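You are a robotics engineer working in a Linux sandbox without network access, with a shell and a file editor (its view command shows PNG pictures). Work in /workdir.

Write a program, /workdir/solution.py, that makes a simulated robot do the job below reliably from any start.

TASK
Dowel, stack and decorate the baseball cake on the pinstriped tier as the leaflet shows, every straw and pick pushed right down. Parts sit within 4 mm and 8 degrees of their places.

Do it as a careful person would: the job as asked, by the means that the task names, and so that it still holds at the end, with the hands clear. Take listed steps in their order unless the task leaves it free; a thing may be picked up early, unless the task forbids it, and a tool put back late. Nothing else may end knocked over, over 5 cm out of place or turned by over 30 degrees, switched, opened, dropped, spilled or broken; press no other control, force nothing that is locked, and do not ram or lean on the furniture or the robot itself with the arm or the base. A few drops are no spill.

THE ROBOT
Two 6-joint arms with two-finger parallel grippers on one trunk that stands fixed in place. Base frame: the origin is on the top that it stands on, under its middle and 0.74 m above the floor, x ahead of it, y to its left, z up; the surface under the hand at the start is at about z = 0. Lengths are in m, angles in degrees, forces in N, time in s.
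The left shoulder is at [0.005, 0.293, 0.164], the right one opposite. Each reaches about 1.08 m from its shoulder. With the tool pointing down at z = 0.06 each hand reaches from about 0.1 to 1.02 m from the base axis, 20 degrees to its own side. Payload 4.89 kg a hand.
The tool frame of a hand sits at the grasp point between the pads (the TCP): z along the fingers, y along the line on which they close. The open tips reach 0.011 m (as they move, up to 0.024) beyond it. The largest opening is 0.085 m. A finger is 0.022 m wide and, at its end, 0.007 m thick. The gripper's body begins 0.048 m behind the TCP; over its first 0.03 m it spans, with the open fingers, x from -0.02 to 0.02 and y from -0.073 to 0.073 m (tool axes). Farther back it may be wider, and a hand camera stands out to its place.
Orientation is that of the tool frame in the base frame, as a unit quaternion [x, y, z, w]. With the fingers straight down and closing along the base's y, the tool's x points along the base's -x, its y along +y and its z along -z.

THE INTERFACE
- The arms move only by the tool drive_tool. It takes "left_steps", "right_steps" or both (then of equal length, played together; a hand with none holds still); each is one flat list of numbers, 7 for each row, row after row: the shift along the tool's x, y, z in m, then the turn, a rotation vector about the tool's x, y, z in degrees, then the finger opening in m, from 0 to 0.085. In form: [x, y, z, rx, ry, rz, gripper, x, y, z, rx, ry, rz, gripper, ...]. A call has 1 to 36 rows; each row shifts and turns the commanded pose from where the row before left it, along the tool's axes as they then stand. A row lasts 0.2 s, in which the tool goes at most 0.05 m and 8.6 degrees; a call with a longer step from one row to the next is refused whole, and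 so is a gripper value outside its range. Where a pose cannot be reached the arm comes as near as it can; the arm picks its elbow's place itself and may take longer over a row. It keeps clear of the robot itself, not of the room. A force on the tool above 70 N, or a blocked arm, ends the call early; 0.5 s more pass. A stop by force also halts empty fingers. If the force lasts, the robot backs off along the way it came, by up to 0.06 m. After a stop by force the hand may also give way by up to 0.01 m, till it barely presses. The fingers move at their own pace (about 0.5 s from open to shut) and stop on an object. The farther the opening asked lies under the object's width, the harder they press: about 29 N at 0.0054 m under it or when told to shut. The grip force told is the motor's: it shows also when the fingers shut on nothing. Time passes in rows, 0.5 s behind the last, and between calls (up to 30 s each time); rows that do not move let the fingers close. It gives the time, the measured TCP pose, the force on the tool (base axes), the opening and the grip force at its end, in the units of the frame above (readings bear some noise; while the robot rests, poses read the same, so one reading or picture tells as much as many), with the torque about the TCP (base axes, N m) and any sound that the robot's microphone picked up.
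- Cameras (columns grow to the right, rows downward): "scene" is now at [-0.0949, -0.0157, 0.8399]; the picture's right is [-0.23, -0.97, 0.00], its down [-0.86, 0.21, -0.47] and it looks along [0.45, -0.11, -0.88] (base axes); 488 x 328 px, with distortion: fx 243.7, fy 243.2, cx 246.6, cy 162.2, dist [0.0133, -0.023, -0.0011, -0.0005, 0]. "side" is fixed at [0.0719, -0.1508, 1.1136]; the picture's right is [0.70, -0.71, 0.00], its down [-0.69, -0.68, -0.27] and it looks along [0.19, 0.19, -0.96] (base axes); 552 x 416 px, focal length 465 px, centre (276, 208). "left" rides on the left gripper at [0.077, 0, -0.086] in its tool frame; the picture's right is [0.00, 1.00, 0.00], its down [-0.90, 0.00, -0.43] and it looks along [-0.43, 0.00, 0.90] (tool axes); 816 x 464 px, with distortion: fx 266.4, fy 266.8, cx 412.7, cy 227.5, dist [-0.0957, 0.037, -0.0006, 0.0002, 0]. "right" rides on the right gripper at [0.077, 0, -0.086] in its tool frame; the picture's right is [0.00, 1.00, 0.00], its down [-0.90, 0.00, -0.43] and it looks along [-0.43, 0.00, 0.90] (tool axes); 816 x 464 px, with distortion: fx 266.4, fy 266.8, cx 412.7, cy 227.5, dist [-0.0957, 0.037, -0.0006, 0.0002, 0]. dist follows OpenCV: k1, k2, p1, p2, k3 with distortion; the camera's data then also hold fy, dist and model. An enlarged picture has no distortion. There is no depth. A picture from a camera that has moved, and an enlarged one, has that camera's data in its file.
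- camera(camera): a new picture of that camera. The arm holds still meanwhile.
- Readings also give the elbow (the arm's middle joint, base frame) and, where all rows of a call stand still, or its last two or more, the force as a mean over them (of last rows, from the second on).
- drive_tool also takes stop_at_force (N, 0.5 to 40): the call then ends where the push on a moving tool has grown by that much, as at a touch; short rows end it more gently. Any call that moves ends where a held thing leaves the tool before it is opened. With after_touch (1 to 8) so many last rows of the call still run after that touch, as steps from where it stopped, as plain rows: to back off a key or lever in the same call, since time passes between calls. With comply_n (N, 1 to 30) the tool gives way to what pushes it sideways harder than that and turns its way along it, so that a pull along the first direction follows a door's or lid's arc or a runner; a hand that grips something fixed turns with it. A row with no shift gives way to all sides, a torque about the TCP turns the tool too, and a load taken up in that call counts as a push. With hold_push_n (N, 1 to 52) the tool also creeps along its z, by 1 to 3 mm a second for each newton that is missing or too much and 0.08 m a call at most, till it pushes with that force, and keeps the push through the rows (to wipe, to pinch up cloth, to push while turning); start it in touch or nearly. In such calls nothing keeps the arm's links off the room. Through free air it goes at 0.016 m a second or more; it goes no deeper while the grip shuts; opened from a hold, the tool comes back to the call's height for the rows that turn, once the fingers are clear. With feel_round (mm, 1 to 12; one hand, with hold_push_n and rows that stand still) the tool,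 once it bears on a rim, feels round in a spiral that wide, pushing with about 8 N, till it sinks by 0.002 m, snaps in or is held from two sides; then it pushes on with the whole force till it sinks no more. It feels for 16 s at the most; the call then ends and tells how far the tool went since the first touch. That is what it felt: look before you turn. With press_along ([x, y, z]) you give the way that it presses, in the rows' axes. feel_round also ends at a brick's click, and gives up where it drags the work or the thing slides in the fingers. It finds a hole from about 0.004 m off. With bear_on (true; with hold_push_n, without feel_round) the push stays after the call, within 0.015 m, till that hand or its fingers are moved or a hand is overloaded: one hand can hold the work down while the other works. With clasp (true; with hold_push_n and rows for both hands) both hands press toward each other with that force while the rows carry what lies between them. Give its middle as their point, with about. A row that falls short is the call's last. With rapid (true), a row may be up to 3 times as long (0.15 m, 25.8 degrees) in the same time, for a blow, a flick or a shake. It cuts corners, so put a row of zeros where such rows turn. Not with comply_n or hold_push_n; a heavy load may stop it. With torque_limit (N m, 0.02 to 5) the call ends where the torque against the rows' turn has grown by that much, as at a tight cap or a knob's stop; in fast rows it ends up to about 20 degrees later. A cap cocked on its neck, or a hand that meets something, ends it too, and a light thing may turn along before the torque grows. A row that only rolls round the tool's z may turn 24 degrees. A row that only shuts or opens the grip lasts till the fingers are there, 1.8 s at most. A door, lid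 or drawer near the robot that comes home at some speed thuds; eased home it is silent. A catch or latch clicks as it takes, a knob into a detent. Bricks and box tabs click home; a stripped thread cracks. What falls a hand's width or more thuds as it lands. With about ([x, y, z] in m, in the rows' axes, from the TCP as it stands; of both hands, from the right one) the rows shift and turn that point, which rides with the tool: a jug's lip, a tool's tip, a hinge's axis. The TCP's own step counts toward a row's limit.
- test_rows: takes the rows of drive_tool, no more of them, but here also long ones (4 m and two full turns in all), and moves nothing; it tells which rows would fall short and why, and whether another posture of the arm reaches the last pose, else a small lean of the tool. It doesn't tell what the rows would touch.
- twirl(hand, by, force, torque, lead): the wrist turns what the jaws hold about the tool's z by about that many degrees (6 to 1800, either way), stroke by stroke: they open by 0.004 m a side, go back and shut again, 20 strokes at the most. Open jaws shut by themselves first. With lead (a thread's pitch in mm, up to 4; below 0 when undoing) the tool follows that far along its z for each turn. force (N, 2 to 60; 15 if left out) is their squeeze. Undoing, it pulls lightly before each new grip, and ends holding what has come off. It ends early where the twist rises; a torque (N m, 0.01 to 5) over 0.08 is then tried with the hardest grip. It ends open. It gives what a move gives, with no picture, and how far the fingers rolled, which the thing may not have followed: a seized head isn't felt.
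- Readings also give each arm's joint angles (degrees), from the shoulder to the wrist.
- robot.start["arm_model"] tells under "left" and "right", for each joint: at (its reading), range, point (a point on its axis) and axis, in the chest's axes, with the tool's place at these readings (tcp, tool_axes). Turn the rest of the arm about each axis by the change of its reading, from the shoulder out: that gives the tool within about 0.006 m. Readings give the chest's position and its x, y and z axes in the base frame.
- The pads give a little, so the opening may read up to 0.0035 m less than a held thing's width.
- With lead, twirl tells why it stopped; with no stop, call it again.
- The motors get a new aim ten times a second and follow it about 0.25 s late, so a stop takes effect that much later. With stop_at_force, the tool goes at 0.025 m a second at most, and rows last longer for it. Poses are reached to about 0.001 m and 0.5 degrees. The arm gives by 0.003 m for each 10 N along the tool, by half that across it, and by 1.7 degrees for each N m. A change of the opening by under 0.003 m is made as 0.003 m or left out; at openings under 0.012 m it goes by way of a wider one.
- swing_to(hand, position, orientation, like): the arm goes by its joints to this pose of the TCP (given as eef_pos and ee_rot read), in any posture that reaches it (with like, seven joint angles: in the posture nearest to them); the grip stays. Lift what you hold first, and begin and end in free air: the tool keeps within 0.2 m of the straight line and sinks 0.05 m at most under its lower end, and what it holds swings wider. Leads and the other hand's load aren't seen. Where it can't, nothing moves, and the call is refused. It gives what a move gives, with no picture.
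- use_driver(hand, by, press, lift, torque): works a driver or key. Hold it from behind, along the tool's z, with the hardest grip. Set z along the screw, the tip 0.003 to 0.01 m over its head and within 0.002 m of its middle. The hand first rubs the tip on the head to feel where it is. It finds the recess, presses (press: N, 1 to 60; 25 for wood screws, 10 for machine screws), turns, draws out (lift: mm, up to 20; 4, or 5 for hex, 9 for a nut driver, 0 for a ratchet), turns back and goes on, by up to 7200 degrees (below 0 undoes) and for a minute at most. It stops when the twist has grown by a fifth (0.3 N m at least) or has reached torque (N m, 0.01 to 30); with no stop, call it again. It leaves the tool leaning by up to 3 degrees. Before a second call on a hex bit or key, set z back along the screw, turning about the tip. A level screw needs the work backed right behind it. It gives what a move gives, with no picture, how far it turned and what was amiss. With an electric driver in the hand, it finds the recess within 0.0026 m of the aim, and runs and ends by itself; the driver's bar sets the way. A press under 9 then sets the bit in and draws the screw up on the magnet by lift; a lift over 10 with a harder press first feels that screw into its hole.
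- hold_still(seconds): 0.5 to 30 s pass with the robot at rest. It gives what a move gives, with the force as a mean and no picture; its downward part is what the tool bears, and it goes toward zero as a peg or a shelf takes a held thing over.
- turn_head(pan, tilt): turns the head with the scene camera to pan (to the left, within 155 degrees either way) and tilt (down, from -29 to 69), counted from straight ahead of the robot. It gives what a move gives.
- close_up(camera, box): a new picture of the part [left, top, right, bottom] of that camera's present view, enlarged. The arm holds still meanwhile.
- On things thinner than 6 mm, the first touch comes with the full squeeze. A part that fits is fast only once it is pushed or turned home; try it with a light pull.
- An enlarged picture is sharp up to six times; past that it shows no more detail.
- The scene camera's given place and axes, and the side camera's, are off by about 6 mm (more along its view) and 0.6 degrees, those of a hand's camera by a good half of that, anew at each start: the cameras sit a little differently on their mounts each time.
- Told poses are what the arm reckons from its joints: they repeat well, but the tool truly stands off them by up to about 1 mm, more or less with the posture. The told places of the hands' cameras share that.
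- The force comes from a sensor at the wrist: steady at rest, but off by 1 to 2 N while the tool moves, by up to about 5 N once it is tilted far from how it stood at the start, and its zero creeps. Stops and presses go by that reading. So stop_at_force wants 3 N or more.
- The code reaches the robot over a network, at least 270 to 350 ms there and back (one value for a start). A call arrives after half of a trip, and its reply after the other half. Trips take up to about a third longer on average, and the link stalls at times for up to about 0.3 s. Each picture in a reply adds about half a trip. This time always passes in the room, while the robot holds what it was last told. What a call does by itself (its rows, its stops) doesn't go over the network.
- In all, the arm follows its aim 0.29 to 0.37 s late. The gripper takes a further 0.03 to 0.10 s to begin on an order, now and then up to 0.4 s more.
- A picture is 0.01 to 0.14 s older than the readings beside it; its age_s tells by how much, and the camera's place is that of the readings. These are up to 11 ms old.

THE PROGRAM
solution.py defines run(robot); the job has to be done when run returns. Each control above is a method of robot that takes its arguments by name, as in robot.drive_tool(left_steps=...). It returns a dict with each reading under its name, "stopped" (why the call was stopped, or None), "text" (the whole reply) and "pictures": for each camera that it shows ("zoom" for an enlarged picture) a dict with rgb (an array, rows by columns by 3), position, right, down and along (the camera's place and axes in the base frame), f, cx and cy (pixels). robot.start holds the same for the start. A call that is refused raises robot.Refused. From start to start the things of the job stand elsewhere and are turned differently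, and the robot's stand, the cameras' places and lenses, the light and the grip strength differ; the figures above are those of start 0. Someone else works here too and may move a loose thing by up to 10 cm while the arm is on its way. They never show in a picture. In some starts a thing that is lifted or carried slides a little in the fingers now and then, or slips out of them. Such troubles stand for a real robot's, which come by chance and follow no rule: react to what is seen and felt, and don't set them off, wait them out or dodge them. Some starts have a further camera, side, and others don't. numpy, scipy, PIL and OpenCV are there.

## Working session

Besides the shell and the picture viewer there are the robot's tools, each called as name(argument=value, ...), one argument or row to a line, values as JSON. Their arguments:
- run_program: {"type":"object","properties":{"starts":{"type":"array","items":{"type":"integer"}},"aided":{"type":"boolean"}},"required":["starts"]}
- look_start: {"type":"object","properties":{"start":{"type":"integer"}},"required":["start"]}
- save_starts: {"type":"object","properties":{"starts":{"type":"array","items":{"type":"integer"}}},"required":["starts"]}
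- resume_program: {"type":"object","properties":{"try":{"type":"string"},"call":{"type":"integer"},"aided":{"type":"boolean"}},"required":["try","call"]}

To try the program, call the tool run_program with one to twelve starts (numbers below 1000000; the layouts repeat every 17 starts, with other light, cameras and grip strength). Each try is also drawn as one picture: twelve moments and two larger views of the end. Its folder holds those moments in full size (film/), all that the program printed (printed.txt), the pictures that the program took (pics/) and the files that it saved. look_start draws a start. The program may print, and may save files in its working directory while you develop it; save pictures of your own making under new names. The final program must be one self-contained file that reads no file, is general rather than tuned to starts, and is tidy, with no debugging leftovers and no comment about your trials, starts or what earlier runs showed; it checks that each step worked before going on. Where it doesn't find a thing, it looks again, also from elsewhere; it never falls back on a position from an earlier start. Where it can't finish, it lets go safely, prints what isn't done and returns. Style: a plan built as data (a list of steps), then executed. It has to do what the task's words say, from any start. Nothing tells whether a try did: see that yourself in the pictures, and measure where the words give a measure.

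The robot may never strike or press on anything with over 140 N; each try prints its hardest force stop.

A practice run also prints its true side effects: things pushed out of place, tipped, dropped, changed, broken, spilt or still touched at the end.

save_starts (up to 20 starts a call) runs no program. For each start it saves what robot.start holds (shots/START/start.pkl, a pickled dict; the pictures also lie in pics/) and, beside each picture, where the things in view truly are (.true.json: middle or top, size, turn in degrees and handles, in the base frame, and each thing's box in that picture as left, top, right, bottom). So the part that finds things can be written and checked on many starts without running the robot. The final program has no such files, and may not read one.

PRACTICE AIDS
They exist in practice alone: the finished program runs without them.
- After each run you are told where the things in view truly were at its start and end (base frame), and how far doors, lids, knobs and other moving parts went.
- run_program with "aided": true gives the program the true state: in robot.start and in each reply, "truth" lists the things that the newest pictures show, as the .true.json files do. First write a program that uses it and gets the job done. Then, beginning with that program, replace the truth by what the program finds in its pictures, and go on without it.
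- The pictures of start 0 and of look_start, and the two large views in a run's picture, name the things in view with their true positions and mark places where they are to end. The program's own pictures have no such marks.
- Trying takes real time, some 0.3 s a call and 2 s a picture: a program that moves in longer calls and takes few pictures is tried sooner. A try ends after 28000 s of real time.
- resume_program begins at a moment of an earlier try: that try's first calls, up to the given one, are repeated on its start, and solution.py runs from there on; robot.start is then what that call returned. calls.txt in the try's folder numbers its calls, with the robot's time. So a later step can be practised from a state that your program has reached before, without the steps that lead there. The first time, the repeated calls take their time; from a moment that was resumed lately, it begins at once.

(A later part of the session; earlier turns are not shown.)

```bash
cd /workdir; cat src/p3_motion.py src/p4_view.py
```

```text
# ---------------------------------------------------------------- moving

def eased(effort):
    """Where the rows end along a path, given the rows that it needs up to each of its points."""
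    count = int(np.ceil(effort[-1])) + 2
    rise = np.arange(1, count + 1)
    speed = np.minimum(np.minimum(rise, rise[::-1]), 3)
    return np.interp(np.cumsum(speed) / speed.sum() * effort[-1], effort,
                     np.linspace(0, 1, len(effort)))


def rotation_between(a, b):
    """The turn from axes a to axes b, as a rotation vector in a's axes (degrees)."""
    return Rotation.from_matrix(np.swapaxes(a, -1, -2) @ b).as_rotvec(degrees=True)


class Hand:
    """One arm with its gripper and camera."""

    def __init__(self, rig, name):
        self.rig, self.name, self.arm = rig, name, Arm(name)
        self.opening = float(np.clip(self.width, 0, 0.085))
        self.held = self.load = self.hold = None
        self.mount = np.zeros(6)
        self.grey = None

    def _read(self, key):
        return np.array(self.rig.state[f'{self.name}_{key}'], float)

    position = property(lambda self: self._read('eef_pos'))
    axes = property(lambda self: Rotation.from_quat(self._read('ee_rot')).as_matrix())
    joints = property(lambda self: np.delete(self._read('joint angles'), 2))
    force = property(lambda self: self._read('wrist_force'))
    width = property(lambda self: float(self._read('grip_width')))
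    squeeze = property(lambda self: float(self._read('grasp_force')))
    gripping = property(lambda self: self.squeeze > 1.3 and self.width > 0.0025)
    partner = property(lambda self: next(h for h in self.rig.hands if h is not self))
    held_foot = property(lambda self: self.position + self.axes @ self.hold)

    def take(self, thing):
        """Notes that the thing now rides with this hand."""
        self.held, self.load = thing, thing.as_load(self.position, self.axes)
        self.note_foot(thing.foot)

    def note_foot(self, foot):
        self.hold = self.axes.T @ (foot - self.position)

    def release(self, opening):
        self.held = self.load = None
        self.grip(opening)

    def obstacle(self, joints=None):
        """The arm as balls, for the other arm to avoid."""
        centres, radii, _ = self.arm.body(self.joints if joints is None else joints,
                                          self.opening, self.load)
        return centres.reshape(-1, 3), np.tile(radii, len(centres))

    def space(self, ignore=(), partner=True):
        posts = [p for thing in self.rig.things if thing not in (*ignore, self.held) for p in thing.posts()]
        return Space(self.arm, self.rig.room, posts + [self.partner.arm.column()],
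                     self.partner.obstacle() if partner else None)

    def between(self, position, axes, shares):
        """Rows (position, axes, opening) at these shares of the straight way to a pose."""
        origin, first = self.position, self.axes
        twist = rotation_between(first, axes)
        return [(origin + share * (position - origin),
                 first @ Rotation.from_rotvec(share * twist, degrees=True).as_matrix(), self.opening)
                for share in shares]

    def along(self, path):
        """Rows that follow a list of postures."""
        rows = []
        for a, b in zip(path, path[1:]):
            dense = np.linspace(a, b, 120)
            positions, axes = self.arm.poses(dense)
            steps = np.maximum.reduce([
                np.linalg.norm(np.diff(positions, axis=0), axis=1) / 0.045,
                np.linalg.norm(rotation_between(axes[:-1], axes[1:]), axis=1) / 8,
                np.full(119, abs(b - a).max() / 119 / 9 + 1e-9)])
            shares = eased(np.r_[0, np.cumsum(steps)])
            rows += [(*pose, self.opening) for pose in zip(*self.arm.poses(a + np.outer(shares, b - a)))]
        return rows

    def follow(self, rows, settle=2, **options):
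        """Drives through the rows; gives why it stopped early, or None."""
        return self.rig.drive({self: rows + rows[-1:] * settle}, **options)

    def line(self, position, axes=None, step=0.03, **options):
        axes = self.axes if axes is None else axes
        effort = max(np.linalg.norm(position - self.position) / step,
                     np.linalg.norm(rotation_between(self.axes, axes)) / 6, 1e-6)
        return self.follow(self.between(position, axes, eased(np.array([0, effort]))), **options)

    def check(self, stopped):
        """Raises if the held thing is gone, or if more than its sliding has stopped the move."""
        if self.held and not self.gripping:
            raise Trouble(f'the {self.held.kind} has slipped out')
        if stopped and 'left the tool' not in stopped:
            raise Trouble(stopped)

    def go(self, position, axes=None, step=0.03, **options):
        """Goes along a straight line through free air."""
        for _ in range(4):
            stopped = self.line(position, axes, step, **options)
            self.check(stopped)
            if not stopped:
                return

    def rise(self, height, step=0.03):
        self.go(self.position + height * UP, step=step)

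    def feel(self, position, axes=None, step=0.001, force=3):
        """Goes toward a place till it is there or touches something; tells whether it touched."""
        for _ in range(4):
            stopped = self.line(position, axes, step, stop_at_force=force)
            if not stopped or 'left the tool' not in stopped:
                break
            self.check(stopped)
        return bool(stopped)

    def way_to(self, joints, ignore=(), partner=True):
        return self.space(ignore, partner).route(self.joints, joints, self.opening, self.load)

    def travel(self, joints, ignore=(), shoo=True):
        """Goes to a posture by a free way; with `shoo` the other arm makes way if it has to."""
        for _ in range(4):
            path, slack = self.way_to(joints, ignore)
            if shoo and slack < -0.003:
                alone, better = self.way_to(joints, ignore, partner=False)
                if better > slack + 0.002:
                    self.partner.make_way(densely(alone)[::-3])
                    path, slack = self.way_to(joints, ignore)
            if path is None:
                raise OutOfReach(f'no free way for the {self.name} arm')
            self.check(self.follow(self.along(path)))
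            if np.linalg.norm(self.arm.poses(joints)[0][0] - self.position) < 0.004:
                return
        raise Trouble(f'the {self.name} arm falls short of its goal')

    def grip(self, opening):
        self.opening = float(opening)
        return self.follow([(self.position, self.axes, self.opening)], settle=1)

    def rest_postures(self):
        grid = itertools.product(range(-60, 101, 16), (-50, -35, -20, -5, 10), (30, 55, 80, 105, 125))
        joints = np.array([(q1, q2, q3, q2 + q3, 90, np.clip(self.joints[5], -90, 90))
                           for q1, q2, q3 in grid], float)
        positions = self.arm.poses(joints)[0]
        reach = np.linalg.norm((positions * self.arm.mirror - Arm.SHOULDER)[:, :2], axis=1)
        ahead = Arm.UPPER * np.sin(np.radians(joints[:, 1])) + Arm.FORE * np.sin(np.radians(joints[:, 3]))
        return joints[(positions[:, 2] > 0.38) & (reach > 0.2) & (ahead > 0.04)]

    def make_way(self, postures):
        """Moves clear of these postures of the other arm, if it is in their way."""
        self.keep_clear(*self.partner.obstacle(postures))

    def keep_clear(self, *needed):
        """Goes to a rest posture away from these balls (centres, radii), if the arm is near them."""
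        def room_left(joints):
            centres, radii, _ = self.arm.body(joints, self.opening)
            return np.array([gap_between(c, radii, *needed).min() for c in centres])

        now = room_left(self.joints)[0]
        if now > 0.06:
            return
        space, rests = self.space(), self.rest_postures()
        floor = np.minimum(space.gaps(self.joints, self.opening)[0], 0.015) - 0.001
        rests = rests[(space.gaps(rests, self.opening) >= floor).all(1)]
        rests = rests[space.shoulder_gap(self.joints[0], rests[:, 0]) >= min(floor[HOUSING], 0.005)]
        room = room_left(rests)
        merit = np.minimum(room, 0.06) * 10 + np.minimum(room, 0.15) - abs(rests - self.joints).max(1) * 5e-4
        for index in [i for i in np.argsort(-merit) if room[i] > now + 0.005][:8]:
            path, _ = self.way_to(rests[index])
            if path is not None:
                self.check(self.follow(self.along(path)))
                return


class Rig:
    """The robot, its newest readings, and what it knows of the bench."""

    def __init__(self, robot):
        self.robot, self.state = robot, dict(robot.start)
        self.room, self.things = Room(), []
        self.wide_views, self.mistaken, self.barred_ways = [], [], []
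        self.tightness = 0
        self.lenses = robot.start['pictures']
        self.left, self.right = self.hands = Hand(self, 'left'), Hand(self, 'right')

    def call(self, control, **arguments):
        try:
            reply = getattr(self.robot, control)(**arguments)
        except self.robot.Refused as refusal:
            raise Trouble(f'{control} refused: {refusal}') from refusal
        self.state.update(reply)
        assert self.state['time_s'] < DEV.get('limit', 2400), 'time limit'  # dev
        return reply

    def drive(self, moves, **options):
        """Plays rows of poses for one hand or both; gives why it stopped early, or None."""
        count, steps = max(map(len, moves.values())), {}
        for hand, rows in moves.items():
            position, axes, steps[hand] = hand.position, hand.axes, []
            for goal, goal_axes, opening in rows + rows[-1:] * (count - len(rows)):
                steps[hand].append([*(axes.T @ (goal - position)),
                                    *rotation_between(axes, goal_axes), opening])
                position, axes = goal, goal_axes
        for first in range(0, count, 36):
            chunk = {f'{hand.name}_steps': np.round(rows[first:first + 36], 6).ravel().tolist()
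                     for hand, rows in steps.items()}
            stopped = self.call('drive_tool', **chunk, **options)['stopped']
            if stopped:
                return stopped
        return None

    def give_berth(self, berth):
        for hand in self.hands:
            hand.arm.berth = berth

    def all(self, kind, placed=None):
        return [t for t in self.things if t.kind == kind and placed in (None, t.placed)]

    def riders(self, thing):
        """Everything that the thing carries."""
        return [r for t in self.things if t.on is thing for r in (t, *self.riders(t))]

    def shift(self, thing, seen):
        """Notes that the thing, with all that it carries, stands as seen."""
        old, twist = thing.foot, seen.yaw - thing.yaw
        for moved in (thing, *self.riders(thing)):
            moved.foot = seen.foot + turn('z', twist) @ (moved.foot - old)
            moved.yaw += twist
        thing.toppled = seen.toppled

    def note_fall(self, tier, place, seat):
        """Notes where to look for a tier that fell at this place: on its seat if over the rod, else on the bench."""
        threaded = apart(place, seat.foot) < 0.012
        tier.foot, tier.on = (seat.top, seat) if threaded else (at_height(place, 0.0), None)

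    def the(self, kind):
        found = self.all(kind)
        if not found:
            raise Trouble(f'the {kind} has not been found')
        return found[0]


# ---------------------------------------------------------------- choosing how to stand

ROUND_YAWS = np.arange(0.0, 360.0, 10.0)
TILTS = tuple((0, pitch) for pitch in (0, -8, 8, -16, 16, -24, 24, -32, 32))


@dataclass
class Visit:
    """An upright stroke of the tool, with what the camera has to see from its top."""
    spot: np.ndarray            # TCP at the lower end
    rise: float
    opening: float
    sights: list                # points that must be in view from the top
    ignore: list = field(default_factory=list)
    onto: Thing = None          # the finger tips may come right down to this thing
    aside: float = 0.0          # the TCP stands this far from the spot toward the camera's side
    back: float = 0.0           # and this far back along the fingers
    unseen: list = ()           # further things that do not count as hiding the sights

    def tcp(self, axes):
        return self.spot + self.aside * unit(axes[..., 0] * [1, 1, 0]) - self.back * axes[..., 2]

    def postures(self, arm, axes):
        """Joint angles by orientation and level."""
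        levels = self.tcp(axes)[:, None] + np.outer(np.linspace(0, self.rise, 3), UP)
        return arm.solve(levels.reshape(-1, 3), np.repeat(axes, 3, axis=0)).reshape(len(axes), 3, 6)

    def costs(self, hand, axes, partner=True):
        """For each orientation: 0 with room to spare, rising as it gets tight; inf if blocked."""
        joints = self.postures(hand.arm, axes)
        space = hand.space(self.ignore, partner)
        shoulder = space.shoulder_gap(hand.joints[0], joints[:, 0, 0])
        if self.onto:
            space = hand.space([*self.ignore, self.onto], partner)
            space.posts += [(x, y, r, foot, top - 0.016, 0) for x, y, r, foot, top, _ in self.onto.posts()]
        gap = space.gaps(joints.reshape(-1, 6), self.opening).reshape(len(axes), 3, -1).min(1)
        gap[:, HOUSING] = np.minimum(gap[:, HOUSING], shoulder)
        cost = ((np.maximum(0.015 - gap, 0) / 0.005) ** 2).sum(1)
        cost += np.maximum(30 - joints[:, :, 2].min(1), 0) / 10
        cost += np.maximum(abs(joints[:, :, 5]).max(1) - 155, 0) / 10
        cost[(gap < LEAST_GAP + 0.0005).any(1)] = np.inf
        space = hand.space([*self.ignore, *self.unseen], partner)
        for index in np.flatnonzero(np.isfinite(cost)):
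            camera = self.tcp(axes[index]) + self.rise * UP + axes[index] @ CAMERA
            if not in_sight(space, joints[index, -1], camera, self.sights):
                cost[index] += 8
        return np.where(np.isfinite(cost), cost, np.inf)


def in_sight(space, joints, camera, targets):
    """Whether neither a thing nor an arm stands between the camera and the targets."""
    if not len(targets):
        return True
    rays = np.concatenate([np.linspace(camera, target, 24)[2:-2] for target in targets])
    centres, radii, groups = space.arm.body(joints, 0.0)
    arms = [(centres[0, groups <= UPPER_ARM], radii[groups <= UPPER_ARM])]
    arms += [space.other] if space.other is not None else []
    return (gap_to_posts(rays, space.posts).min() > 0.004
            and all(gap_between(rays, 0.0, *balls).min() > 0.005 for balls in arms))


@dataclass
class Job:
    """Taking a thing and setting it down, with the ways to hold the tool that suit it."""
    pick: Visit
    place: Visit
    yaws: tuple = tuple(ROUND_YAWS)     # of the tool when it takes the thing
    turns: list = None                  # from there to setting it down; None for any
    tilts: tuple = TILTS                # about the tool's x and y, the smallest first
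    yaw_costs: tuple = 0.0

    def axes(self, yaws, tilt):
        return np.array([fingers_down(yaw) for yaw in yaws]) @ turn('xy', tilt)


@dataclass
class Stance:
    """How one hand does a job."""
    job: Job
    hand: Hand
    cost: float
    pick_axes: np.ndarray
    place_axes: np.ndarray

    picking = property(lambda self: self.job.pick.postures(self.hand.arm, self.pick_axes[None])[0])
    placing = property(lambda self: self.job.place.postures(self.hand.arm, self.place_axes[None])[0])


def best_stance(hand, job, partner):
    """The hand's cheapest stance for the job, or None."""
    best = None
    for tilt in job.tilts:
        tilt_cost = np.hypot(*tilt) / 12
        if best and best.cost <= tilt_cost:
            break
        pick_axes = job.axes(job.yaws, tilt)
        pick_cost = job.pick.costs(hand, pick_axes, partner) + job.yaw_costs
        if not np.isfinite(pick_cost).any():
            continue
        place_axes = job.axes(ROUND_YAWS if job.turns is None else np.add.outer(job.turns, job.yaws).ravel(), tilt)
        cost = pick_cost[:, None] + job.place.costs(hand, place_axes, partner) + tilt_cost
        if job.turns is not None:
            cost[np.tile(np.eye(len(job.yaws)) == 0, len(job.turns))] = np.inf
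        rolls = [np.nan_to_num(visit.postures(hand.arm, axes)[:, 0, 5])
                 for visit, axes in ((job.pick, pick_axes), (job.place, place_axes))]
        cost += (abs(rolls[0] - hand.joints[5])[:, None] + abs(rolls[0][:, None] - rolls[1])) / 400
        i, j = np.unravel_index(np.argmin(cost), cost.shape)
        if np.isfinite(cost[i, j]) and (best is None or cost[i, j] < best.cost):
            best = Stance(job, hand, cost[i, j], pick_axes[i], place_axes[j])
    return best


def least_cost(rig, job):
    stances = filter(None, (best_stance(hand, job, partner=False) for hand in rig.hands))
    return min((stance.cost for stance in stances), default=np.inf)


def choose_stance(rig, job):
    """Chooses the hand and its stance, and has the other arm make way for it."""
    stances = filter(None, (best_stance(hand, job, partner=False) for hand in rig.hands))
    for stance in sorted(stances, key=lambda s: s.cost + 3 * s.hand.arm.distance(job.pick.spot)):
        hand, picking, placing = stance.hand, stance.picking, stance.placing
        hand.partner.make_way(np.concatenate([picking, placing, np.linspace(picking[-1], placing[-1], 8),
                                              np.linspace(hand.joints, picking[-1], 6)]))
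        stance = best_stance(hand, job, partner=True)
        if stance and hand.way_to(stance.picking[-1], partner=False)[0] is not None:
            note('stance', hand.name, round(stance.cost, 1), round(np.degrees(np.arccos(min(1, -stance.pick_axes[2, 2])))))  # dev
            return stance
    raise OutOfReach('no arm can get there')


# ---------------------------------------------------------------- cameras

CAMERA_AXES = np.array([[0.0, 1.0, 0.0], [-0.902, 0.0, -0.432], [-0.432, 0.0, 0.902]])
CLEAR_RAY = np.array([-np.sin(np.radians(10)), 0.0, np.cos(np.radians(10))])
TONES = np.array([[1 / 3, 1 / 3, 1 / 3], [1, 0, -1], [-0.5, 1, -0.5]], np.float32)
LIGHT, WARM, GREEN = range(3)
LOOK_TILTS = (10, 20, 0, 30, -10, 42, -22)


class View:
    """A hand camera's picture, with its geometry corrected by what is known of the mount."""

    def __init__(self, picture, hand):
        self.rgb = np.ascontiguousarray(picture['rgb'])
        self.focus = np.array([picture['f'], picture.get('fy', picture['f'])], float)
        self.middle = np.array([picture['cx'], picture['cy']], float)
        self.lens = np.array(picture.get('dist', np.zeros(5)), float)
        self.told = (np.array(picture['position'], float),
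                     np.array([picture['right'], picture['down'], picture['along']], float))
        self.tcp, self.name = hand.position, hand.name  # dev
        self.tool, self.grey = hand.axes, hand.grey
        self.remount(hand.mount)

    @cached_property
    def _logs(self):
        return np.log(cv2.GaussianBlur(self.rgb.astype(np.float32), (0, 0), 0.7) + 10) @ TONES.T

    def measure_grey(self):
        """The tones of the bench, from a wide picture's part that is clear of the fingers."""
        return np.median(self._logs[:len(self.rgb) * 5 // 9], axis=(0, 1))

    @cached_property
    def tones(self):
        """Brightness, warmth and greenness, as log ratios to the bench's grey."""
        return self._logs - self.grey

    def slopes(self, blur):
        """How the tones change to the right and downward, over one blur width."""
        smooth = cv2.GaussianBlur(self.tones * np.float32([1, 1, 1.5]), (0, 0), blur)
        return [slope * blur for slope in np.gradient(smooth, axis=(1, 0))]

    def remount(self, mount):
        """Applies a shift (m) and a turn (rad) of the camera, both in the tool's axes."""
        self.origin = self.told[0] + self.tool @ mount[:3]
        self.axes = self.told[1] @ Rotation.from_rotvec(self.tool @ mount[3:]).as_matrix().T

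    def project(self, points):
        local = (np.asarray(points, float) - self.origin) @ self.axes.T
        flat = local[..., :2] / np.maximum(local[..., 2:], 1e-3)
        square = np.minimum((flat ** 2).sum(-1, keepdims=True), 4.0)
        return self.middle + self.focus * flat * (1 + self.lens[0] * square + self.lens[1] * square ** 2)

    def rays(self, pixels):
        bent = flat = (np.asarray(pixels, float) - self.middle) / self.focus
        for _ in range(8):
            square = (flat ** 2).sum(-1, keepdims=True)
            flat = bent / (1 + self.lens[0] * square + self.lens[1] * square ** 2)
        return flat @ self.axes[:2] + self.axes[2]

    def on_level(self, pixels, z):
        rays = self.rays(pixels)
        return self.origin + rays * (z - self.origin[2]) / rays[..., 2:]

    def pixel_size(self, point):
        return float((point - self.origin) @ self.axes[2] / self.focus[0])

    def holds(self, points, border=2):
        pixels = self.project(points)
        return ((pixels >= border) & (pixels < np.array(self.rgb.shape[1::-1]) - border)).all(-1)

    def clear_of_fingers(self, points):
        local = (points - self.origin) @ self.tool
        return local[..., 0] > -0.66 * local[..., 2]

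    def sample(self, image, points):
        """The values of an image of this view where the points appear."""
        pixels = self.project(points).astype(np.float32)
        flat = pixels.reshape(-1, 2)
        table = np.resize(flat, (len(flat) // 1000 + 1, 1000, 2))
        values = cv2.remap(image, table, None, cv2.INTER_LINEAR, borderMode=cv2.BORDER_REPLICATE)
        return values.reshape(-1, *image.shape[2:])[:len(flat)].reshape(*pixels.shape[:-1], *image.shape[2:])


def picture(hand):
    return View(hand.rig.call('camera', camera=hand.name)['pictures'][hand.name], hand)


def close_up(hand, points, margin):
    """An enlarged picture that holds the points and `margin` metres around them."""
    lens = hand.rig.lenses[hand.name]
    axes = CAMERA_AXES @ hand.axes.T
    wide = View(dict(lens, position=hand.position + hand.axes @ CAMERA,
                     right=axes[0], down=axes[1], along=axes[2]), hand)
    points = np.atleast_2d(points)
    pixels, pad = wide.project(points), margin / wide.pixel_size(points.mean(0))
    low, high = pixels.min(0) - pad, pixels.max(0) + pad
    size = np.array(wide.rgb.shape[1::-1], float)
    box = size * np.clip(((high - low) / size).max(), 1 / 6, 1)
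    corner = np.clip((low + high - box) / 2, 0, size - box)
    return zoom(hand, [*corner, *(corner + box)])


def zoom(hand, box):
    reply = hand.rig.call('close_up', camera=hand.name, box=[int(round(v)) for v in box])
    return View(reply['pictures']['zoom'], hand)


def viewpoint(hand, target, distance, yaws, tilts, ignore, partner):
    """The cheapest posture that has the target in the part of the picture clear of the fingers."""
    best = (np.inf, None)
    for rank, tilt in enumerate(tilts):
        if best[0] <= rank:
            break
        offset = -fingers_down(0, tilt) @ (CAMERA + distance * CLEAR_RAY)
        visit = Visit(target + offset[2] * UP, 0.0, hand.opening, [target], aside=offset[0], unseen=ignore)
        axes = np.array([fingers_down(yaw, tilt) for yaw in yaws])
        joints = visit.postures(hand.arm, axes)[:, 0]
        cost = visit.costs(hand, axes, partner) + rank + np.nan_to_num(abs(joints - hand.joints)).max(1) / 100
        if cost.min() < best[0]:
            best = (cost.min(), joints[cost.argmin()])
    return best


def go_and_look(hands, target, distance, yaws=ROUND_YAWS, tilts=LOOK_TILTS, ignore=()):
    """Takes one of the hands to where its camera sees the target, if need be from farther; gives that hand."""
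    for distance in distance * np.array([1, 1.5, 2.2]):
        options = [(*viewpoint(hand, target, distance, yaws, tilts, ignore, False), hand) for hand in hands]
        for cost, joints, hand in sorted(options, key=lambda o: o[0] + 6 * o[2].arm.distance(target)):
            if np.isfinite(cost):
                hand.partner.make_way(np.linspace(hand.joints, joints, 8))
                cost, joints = viewpoint(hand, target, distance, yaws, tilts, ignore, True)
            if np.isfinite(cost) and hand.way_to(joints, partner=False)[0] is not None:
                hand.travel(joints)
                return hand
    raise OutOfReach('no camera can get there')
```

```bash
cd /workdir; cat src/p9_ball.py src/p9m_room.py src/p9z_plan.py; cat e27.py
```

```text
# ---------------------------------------------------------------- the ball

BALL_OPENING, BALL_PINCH, BALL_SQUEEZE = 0.085, 0.0765, 9.0
BALL_GRIP, BALL_LOOK = 0.024, 0.046     # from the ball's middle back to the TCP; from there up, for a look
BALL_TILTS = ((0, 0), (6, 0), (-6, 0), (11, 0), (-11, 0), (0, 14), (0, -14), (0, 22), (0, -22), (0, 30), (0, -30))


def ball_visit(ball, foot):
    return Visit(foot + BALL_MIDDLE * UP, CARRY_HEIGHT, BALL_OPENING, [foot + BALL_TOP * UP], [ball], back=BALL_GRIP)


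def ball_job(rig):
    ball, grass, rod = rig.the('ball'), rig.the('grass'), rig.the('rod')
    place = Visit(at_height(rod.foot, grass.top[2] + BALL_MIDDLE), CARRY_HEIGHT - grass.top[2], BALL_OPENING,
                  [], [ball], back=BALL_GRIP)
    return Job(ball_visit(ball, ball.foot), place, turns=[rig.the('base').yaw - ball.yaw], tilts=BALL_TILTS)


def rehearse_ball(rig):
    ball, grass = rig.the('ball'), rig.the('grass')
    cost = 0.0 if ball.placed or ball.toppled is not None else least_cost(rig, ball_job(rig))
    ball.foot, ball.yaw, ball.on, ball.toppled = grass.top, rig.the('base').yaw, grass, None
    return cost


def behind(top, axes, distance):
    """The TCP's place at this distance from the middle of a ball with this top."""
    return top + (BALL_MIDDLE - BALL_TOP) * UP - distance * axes[:, 2]


def sight_rod(stance):
    """Where the rod's top is, as seen from the pose from which the hand will also see the ball's top."""
    hand, axes, rod = stance.hand, stance.place_axes, stance.hand.rig.the('rod')
    hand.travel(stance.placing[-1])
    try:
        hand.go(behind(rod.top, axes, BALL_GRIP) + BALL_LOOK * UP, axes, step=0.005, stop_at_force=5)
        view = close_up(hand, [rod.top, rod.top - 0.03 * UP], 0.025)
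    finally:
        hand.rise(0.04)
    seen, score = fit_stick(view, rod)
    keepv(view, 'rod_top')  # dev
    note('rod', round(score, 2), ((seen.foot - rod.foot) * 1000).round(1))  # dev
    if score < 0.2:
        raise Trouble('the rod is not where it was')
    return seen.top


def sight_ball(hand, ball):
    view = close_up(hand, ball.top, 0.03)
    keepv(view, 'pre_ball')  # dev
    seen = fit_tier(view, ball, 0.006)
    if seen is None:
        raise Trouble('the ball is not where it was')
    note('ball', ((seen.foot - ball.foot) * 1000).round(1))  # dev
    ball.foot = seen.foot


def pinch_ball(hand, axes, ball):
    """Centres the ball between the fingers, works them well down its sides and shuts them gently."""
    hand.feel(behind(ball.top, axes, BALL_GRIP - 0.006), axes)
    hand.go(hand.position - 0.001 * axes[:, 2])
    hand.grip(BALL_PINCH + 0.0025)
    hand.grip(BALL_OPENING)
    across = at_height(axes[:, 1], 0)
    ball.foot = ball.foot + across * ((hand.position - ball.foot - BALL_MIDDLE * UP) @ axes[:, 1]) / (across @ across)
    hand.feel(behind(ball.top, axes, BALL_GRIP - 0.01), axes, force=9)
    hand.grip(BALL_PINCH)
    note('pinch', (axes.T @ (hand.position - ball.foot - BALL_MIDDLE * UP) * 1000).round(1), hand.width, hand.squeeze)  # dev
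    if hand.squeeze < BALL_SQUEEZE:
        hand.grip(BALL_PINCH - 0.003)
        note('pinch', hand.width, hand.squeeze)  # dev
    if not hand.gripping:
        raise Trouble('the fingers have missed the ball')


def take_ball(stance):
    """Takes the ball, which is wider than the fingers open, above its widest part and lifts it straight up."""
    hand, axes, ball = stance.hand, stance.pick_axes, stance.hand.rig.the('ball')
    hand.travel(stance.picking[1])
    try:
        sight_ball(hand, ball)
        hand.go(behind(ball.top, axes, BALL_GRIP) + BALL_LOOK * UP, axes, step=0.005, stop_at_force=4)
        sight_ball(hand, ball)
        hand.go(behind(ball.top, axes, BALL_GRIP + 0.012), axes, step=0.003, stop_at_force=4)
        pinch_ball(hand, axes, ball)
        hand.take(ball)
        hand.rise(0.012, step=0.006)
        hand.rise(CARRY_HEIGHT - 0.012)
    except Trouble:
        if not (hand.held and hand.gripping):
            hand.release(BALL_OPENING)
            hand.go(at_height(hand.position, max(hand.position[2], 0.16)))
        raise


def thread_ball(hand, axes, rod_top, seat):
    """Lowers the held ball over the rod till it sits at the height `seat`."""
    for offset in ROD_DITHER:
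        level = rod_top + offset - axes @ hand.hold
        touched = (hand.feel(level + 0.008 * UP, axes, step=0.003)
                   or hand.feel(level - 0.008 * UP, axes, step=0.0012))
        note('thread', touched, ((hand.position - level) * 1000).round(1), hand.squeeze)  # dev
        if not touched:
            if not hand.feel(level + (seat - rod_top[2] + 0.006) * UP, axes, step=0.002, force=4):
                hand.feel(level + (seat - rod_top[2] - 0.004) * UP, axes, force=4)
            note('seat', hand.held_foot, hand.squeeze, hand.force)  # dev
            if hand.held_foot[2] < seat + 0.012:
                return
        hand.go(level + 0.014 * UP, step=0.004)
    raise Trouble('the ball does not find the rod')


def leave_ball(hand):
    hand.release(BALL_OPENING)
    hand.rise(0.07, step=0.012)


def return_ball(stance):
    """Sets the held ball down where it stood."""
    hand, spot = stance.hand, stance.job.pick.tcp(stance.pick_axes)
    if apart(hand.position, spot) > 0.015:
        hand.go(at_height(hand.position, spot[2] + CARRY_HEIGHT), step=0.008)
        hand.travel(stance.picking[-1])
    hand.go(at_height(hand.position, spot[2] + 0.015), step=0.012)
    hand.feel(at_height(hand.position, spot[2] - 0.005))
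    leave_ball(hand)


def stack_ball(rig):
    ball, grass, base = rig.the('ball'), rig.the('grass'), rig.the('base')
    if not ball.placed:
        stand_ball_up(rig, ball)
        stance = choose_stance(rig, ball_job(rig))
        hand = stance.hand
        hand.opening = BALL_OPENING
        rod_top = sight_rod(stance)
        try:
            take_ball(stance)
            hand.travel(stance.placing[-1])
            thread_ball(hand, stance.place_axes, rod_top, grass.top[2])
        except Trouble:
            if hand.held and hand.gripping:
                return_ball(stance)
            elif hand.held:
                rig.note_fall(ball, hand.held_foot, grass)
            raise
        ball.foot, ball.yaw, ball.on = at_height(hand.held_foot, grass.top[2]), base.yaw, grass
        leave_ball(hand)
    examine(rig.hands, ball)
    note('stacked', (ball.foot - base.foot)[:2] * 1000, wrap(ball.yaw - base.yaw), brief(tr(rig, 'baseball', 'pinstr')))  # dev
    if apart(ball.foot, base.foot) > 0.006 or abs(wrap(ball.yaw - base.yaw)) > 7:
        raise Trouble('the ball does not sit right')


# ---------------------------------------------------------------- making room

BOARD_RADIUS, PUSH_RADIUS, PUSH_HEIGHT, PUSH_OPENING = 0.123, 0.131, 0.0275, 0.03
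TOO_TIGHT = 16


def rehearse(rig, steps, spot):
    """The costs of as many of the steps in a row as the arms could do with the cake at this spot."""
    base, saved = rig.the('base'), [replace(thing) for thing in rig.things]
    rig.shift(base, replace(base, foot=spot))
    costs = list(itertools.takewhile(lambda cost: cost < TOO_TIGHT,
                                     (step.rehearse(rig, *step.arguments) for step in steps)))
    for thing, was in zip(rig.things, saved):
        vars(thing).update(vars(was))
    return costs


def way_is_free(rig, spot):
    """Whether the cake's board can slide straight to this spot."""
    base, room = rig.the('base'), rig.room
    posts = [p for thing in rig.things if thing not in (base, *rig.riders(base)) for p in thing.posts()]
    way = np.linspace(base.foot, spot, 12) + 0.005 * UP
    gaps = np.minimum.reduce([gap_to_posts(way, posts + MAST + [hand.arm.column() for hand in rig.hands]),
                              room.leaflet_foot - way[:, 0], way[:, 1] - room.right_wall,
                              room.neighbour - way[:, 1]]) - BOARD_RADIUS
    return gaps.min() > min(0.008, gaps[0] - 0.001)


def push_job(rig, spot):
    """The fingers stand behind the board, leaning away from the cake."""
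    base = rig.the('base')
    behind_board = -(PUSH_RADIUS + 0.014) * unit(spot - base.foot)
    return Job(Visit(base.foot + behind_board + 0.042 * UP, 0.16, PUSH_OPENING, []),
               Visit(spot + behind_board + 0.042 * UP, 0.16, PUSH_OPENING, [], [base, *rig.riders(base)]),
               [heading(behind_board)], [0], tilts=((0, -6),))


def slide_cake(rig, spot):
    base = rig.the('base')
    way, stance = unit(spot - base.foot), choose_stance(rig, push_job(rig, spot))
    hand, axes, start = stance.hand, stance.pick_axes, stance.job.pick.spot
    hand.opening = PUSH_OPENING
    hand.travel(stance.picking[-1])
    try:
        hand.go(start, axes, step=0.008, stop_at_force=6)
        hand.go(at_height(start, PUSH_HEIGHT), axes, step=0.002, stop_at_force=4)
        if hand.position[2] > PUSH_HEIGHT + 0.003:
            raise Trouble('the fingers do not get down beside the board')
        hand.go(at_height(spot - PUSH_RADIUS * way, PUSH_HEIGHT), axes, step=0.003, stop_at_force=30)
    except Trouble:
        rig.barred_ways.append(way)
        raise
    finally:
        pushed = max((hand.position - base.foot) @ way + PUSH_RADIUS, 0)
        note('pushed', pushed, hand.force, hand.position)  # dev
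        rig.shift(base, replace(base, foot=base.foot + pushed * way))
        hand.go(hand.position - 0.014 * way * (pushed > 0) + 0.005 * UP, step=0.005)
        hand.rise(stance.job.place.rise)
    examine(rig.hands, base)


def make_room(rig, steps):
    """If the cake stands too near a shoulder for the next step, slides it to where most steps can be done."""
    foot = rig.the('base').foot
    if rehearse(rig, steps[:1], foot):
        return
    ticks = np.arange(-0.165, 0.17, 0.015)
    shifts = [np.array([x, y, 0]) for x in ticks for y in ticks if 0.02 < np.hypot(x, y) < 0.17]
    spots = [foot + shift for shift in shifts if all(unit(shift) @ way < 0.995 for way in rig.barred_ways)]
    rehearsals = [(spot, rehearse(rig, steps, spot)) for spot in spots
                  if way_is_free(rig, spot) and least_cost(rig, push_job(rig, spot)) < TOO_TIGHT]
    merits = [(sum(TOO_TIGHT + 4 - cost for cost in costs) - 200 * apart(spot, foot), spot)
              for spot, costs in rehearsals if costs]
    note('room', len(merits))  # dev
    if merits:
        slide_cake(rig, max(merits, key=lambda pair: pair[0])[1])


# ---------------------------------------------------------------- the plan

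@dataclass
class Step:
    name: str
    perform: callable
    rehearse: callable = None
    arguments: tuple = ()
    concerns: tuple = ()        # what is looked at anew before another attempt
    attempts: int = 4
    vital: bool = True          # whether the later steps build on it
    berth: float = 0.0          # more room for the shoulders while places are only roughly known


def stick_steps(kind, tier, holes, turn=0.0):
    return [Step(f'{kind} {number}' if len(holes) > 1 else kind, set_stick, rehearse_stick,
                 (Seat(kind, tier, hole, turn),), (kind, 'base', tier), vital=kind in RACKS[0])
            for number, hole in enumerate(holes, 1)]


PLAN = [
    Step('finding the parts', find_things, attempts=2, berth=0.003),
    Step('checking the cameras', check_cameras, berth=0.003),
    Step('measuring the parts', measure_things, berth=0.002),
    *stick_steps('long straw', 'base', STRAW_HOLES),
    *stick_steps('rod', 'base', [np.zeros(3)]),
    Step('grass tier', stack_grass, rehearse_grass, concerns=('base', 'grass'), attempts=8),
    *stick_steps('short straw', 'grass', GRASS_HOLES),
    Step('ball', stack_ball, rehearse_ball, concerns=('base', 'ball'), attempts=8),
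    *stick_steps('candle', 'base', CANDLE_HOLES),
    *stick_steps('red pennant', 'base', PENNANT_HOLES[:1], -90),
    *stick_steps('yellow pennant', 'base', PENNANT_HOLES[1:], 90),
    *stick_steps('star', 'ball', [np.zeros(3)], 90),
]


def let_go(rig):
    """Sets down whatever a hand still holds, on what lies under it."""
    for hand in rig.hands:
        if hand.held and hand.gripping:
            hand.feel(at_height(hand.position, 0.03), step=0.002)
        if hand.held:
            hand.release(min(hand.width + 0.02, 0.085))
            hand.rise(0.05)


def review(rig, kinds):
    """Looks anew at these tiers, and at the racks of these sticks."""
    for kind in dict.fromkeys(kinds):
        things = rig.all(kind) if kind in TOPS else [stick.on for stick in rig.all(kind, placed=False)]
        for thing in things[:1]:
            try:
                examine(rig.hands, thing)
            except Trouble as trouble:
                print(trouble)


def clear_hands(rig):
    """Lets go, and takes any hand that is near the cake up and away."""
    let_go(rig)
    for hand, base in itertools.product(rig.hands, rig.all('base')):
        hand.keep_clear(base.foot + np.outer((0.05, 0.15, 0.25), UP), np.full(3, 0.14))


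def achieve(rig, steps):
    """Tries the first of the steps till it has worked; tells whether it has."""
    step = steps[0]
    rig.give_berth(step.berth)
    for attempt in range(step.attempts):
        note('==', step.name)  # dev
        try:
            let_go(rig)
            if attempt:
                review(rig, step.concerns)
            if step.rehearse:
                make_room(rig, steps)
            step.perform(rig, *step.arguments)
            save_world(rig, 'w_' + step.name.replace(' ', '_'))  # dev
            return True
        except Trouble as trouble:
            print(f'{step.name}: {trouble}')
            note('TROUBLE', trouble)  # dev
            if isinstance(trouble, OutOfReach):
                rig.give_berth(step.berth - 0.003)
    return False


def run(robot):
    rig = Rig(robot)
    DEV['rig'] = rig  # dev
    left_to_do = list(PLAN)
    left_to_do = DEV.get('resume', lambda rig, steps: steps)(rig, left_to_do)  # dev
    left_out = []
    while left_to_do:
        if achieve(rig, left_to_do):
            left_to_do.pop(0)
        elif left_to_do[0].vital:
            break
        else:
            left_out.append(left_to_do.pop(0))
    try:
        clear_hands(rig)
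    except Trouble as trouble:
        print(f'clearing the hands: {trouble}')
    undone = [step.name for step in left_out + left_to_do]
    print('not done: ' + ', '.join(undone) if undone else 'done')
def run(robot):
    robot.start.setdefault('pictures', {})
    rig = Rig(robot); DEV['rig'] = rig; load_world(rig, pickle.loads(WORLD))
    DEV['limit'] = rig.state['time_s'] + 260
    hand, ball = rig.right, rig.the('ball')
    hand.grip(BALL_OPENING); hand.rise(0.08)
    mid = ball.foot + BALL_MIDDLE * UP; up = ball.foot + 0.062 * UP
    best = None
    for yaw in ROUND_YAWS:
        for a, b in ((-35, 40), (35, -40)):
            A, B = fingers_down(yaw, a), fingers_down(yaw, b)
            q = np.concatenate([hand.arm.solve(mid - 0.024 * A[:, 2], A), hand.arm.solve(up - 0.024 * B[:, 2], B), hand.arm.solve(mid + 0.1 * UP - 0.024 * A[:, 2], A)])
            g = hand.space([ball]).gaps(q, 0.085).min()
            top = B @ A.T @ UP
            merit = min(g, 0.01) * 100 + 0.3 * top @ toward(50)
            if best is None or merit > best[0]: best = (merit, g, A, B, top)
    _, g, A, B, top = best
    note('topple', g, top)
    hand.travel(hand.arm.solve(mid + 0.1 * UP - 0.024 * A[:, 2], A)[0])
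    hand.go(behind(ball.top, A, BALL_GRIP) + BALL_LOOK * UP, A, step=0.01); sight_ball(hand, ball)
    hand.go(behind(ball.top, A, BALL_GRIP + 0.012), A, step=0.005)
    pinch_ball(hand, A, ball); hand.rise(0.035, step=0.01)
    for s in (0.25, 0.5, 0.75, 1):
        C = A @ Rotation.from_rotvec(s * rotation_between(A, B), degrees=True).as_matrix()
        hand.go(up + 0.005 * UP - 0.024 * C[:, 2], C)
    hand.feel(hand.position - 0.02 * UP); leave_ball(hand)
    ball.toppled = -UP; ball.foot = np.array([0.585, -0.525, 0]); DEV['watch'] = True
    try:
        stand_ball_up(rig, ball)
    except Trouble as t: note('TROUBLE', t)
```

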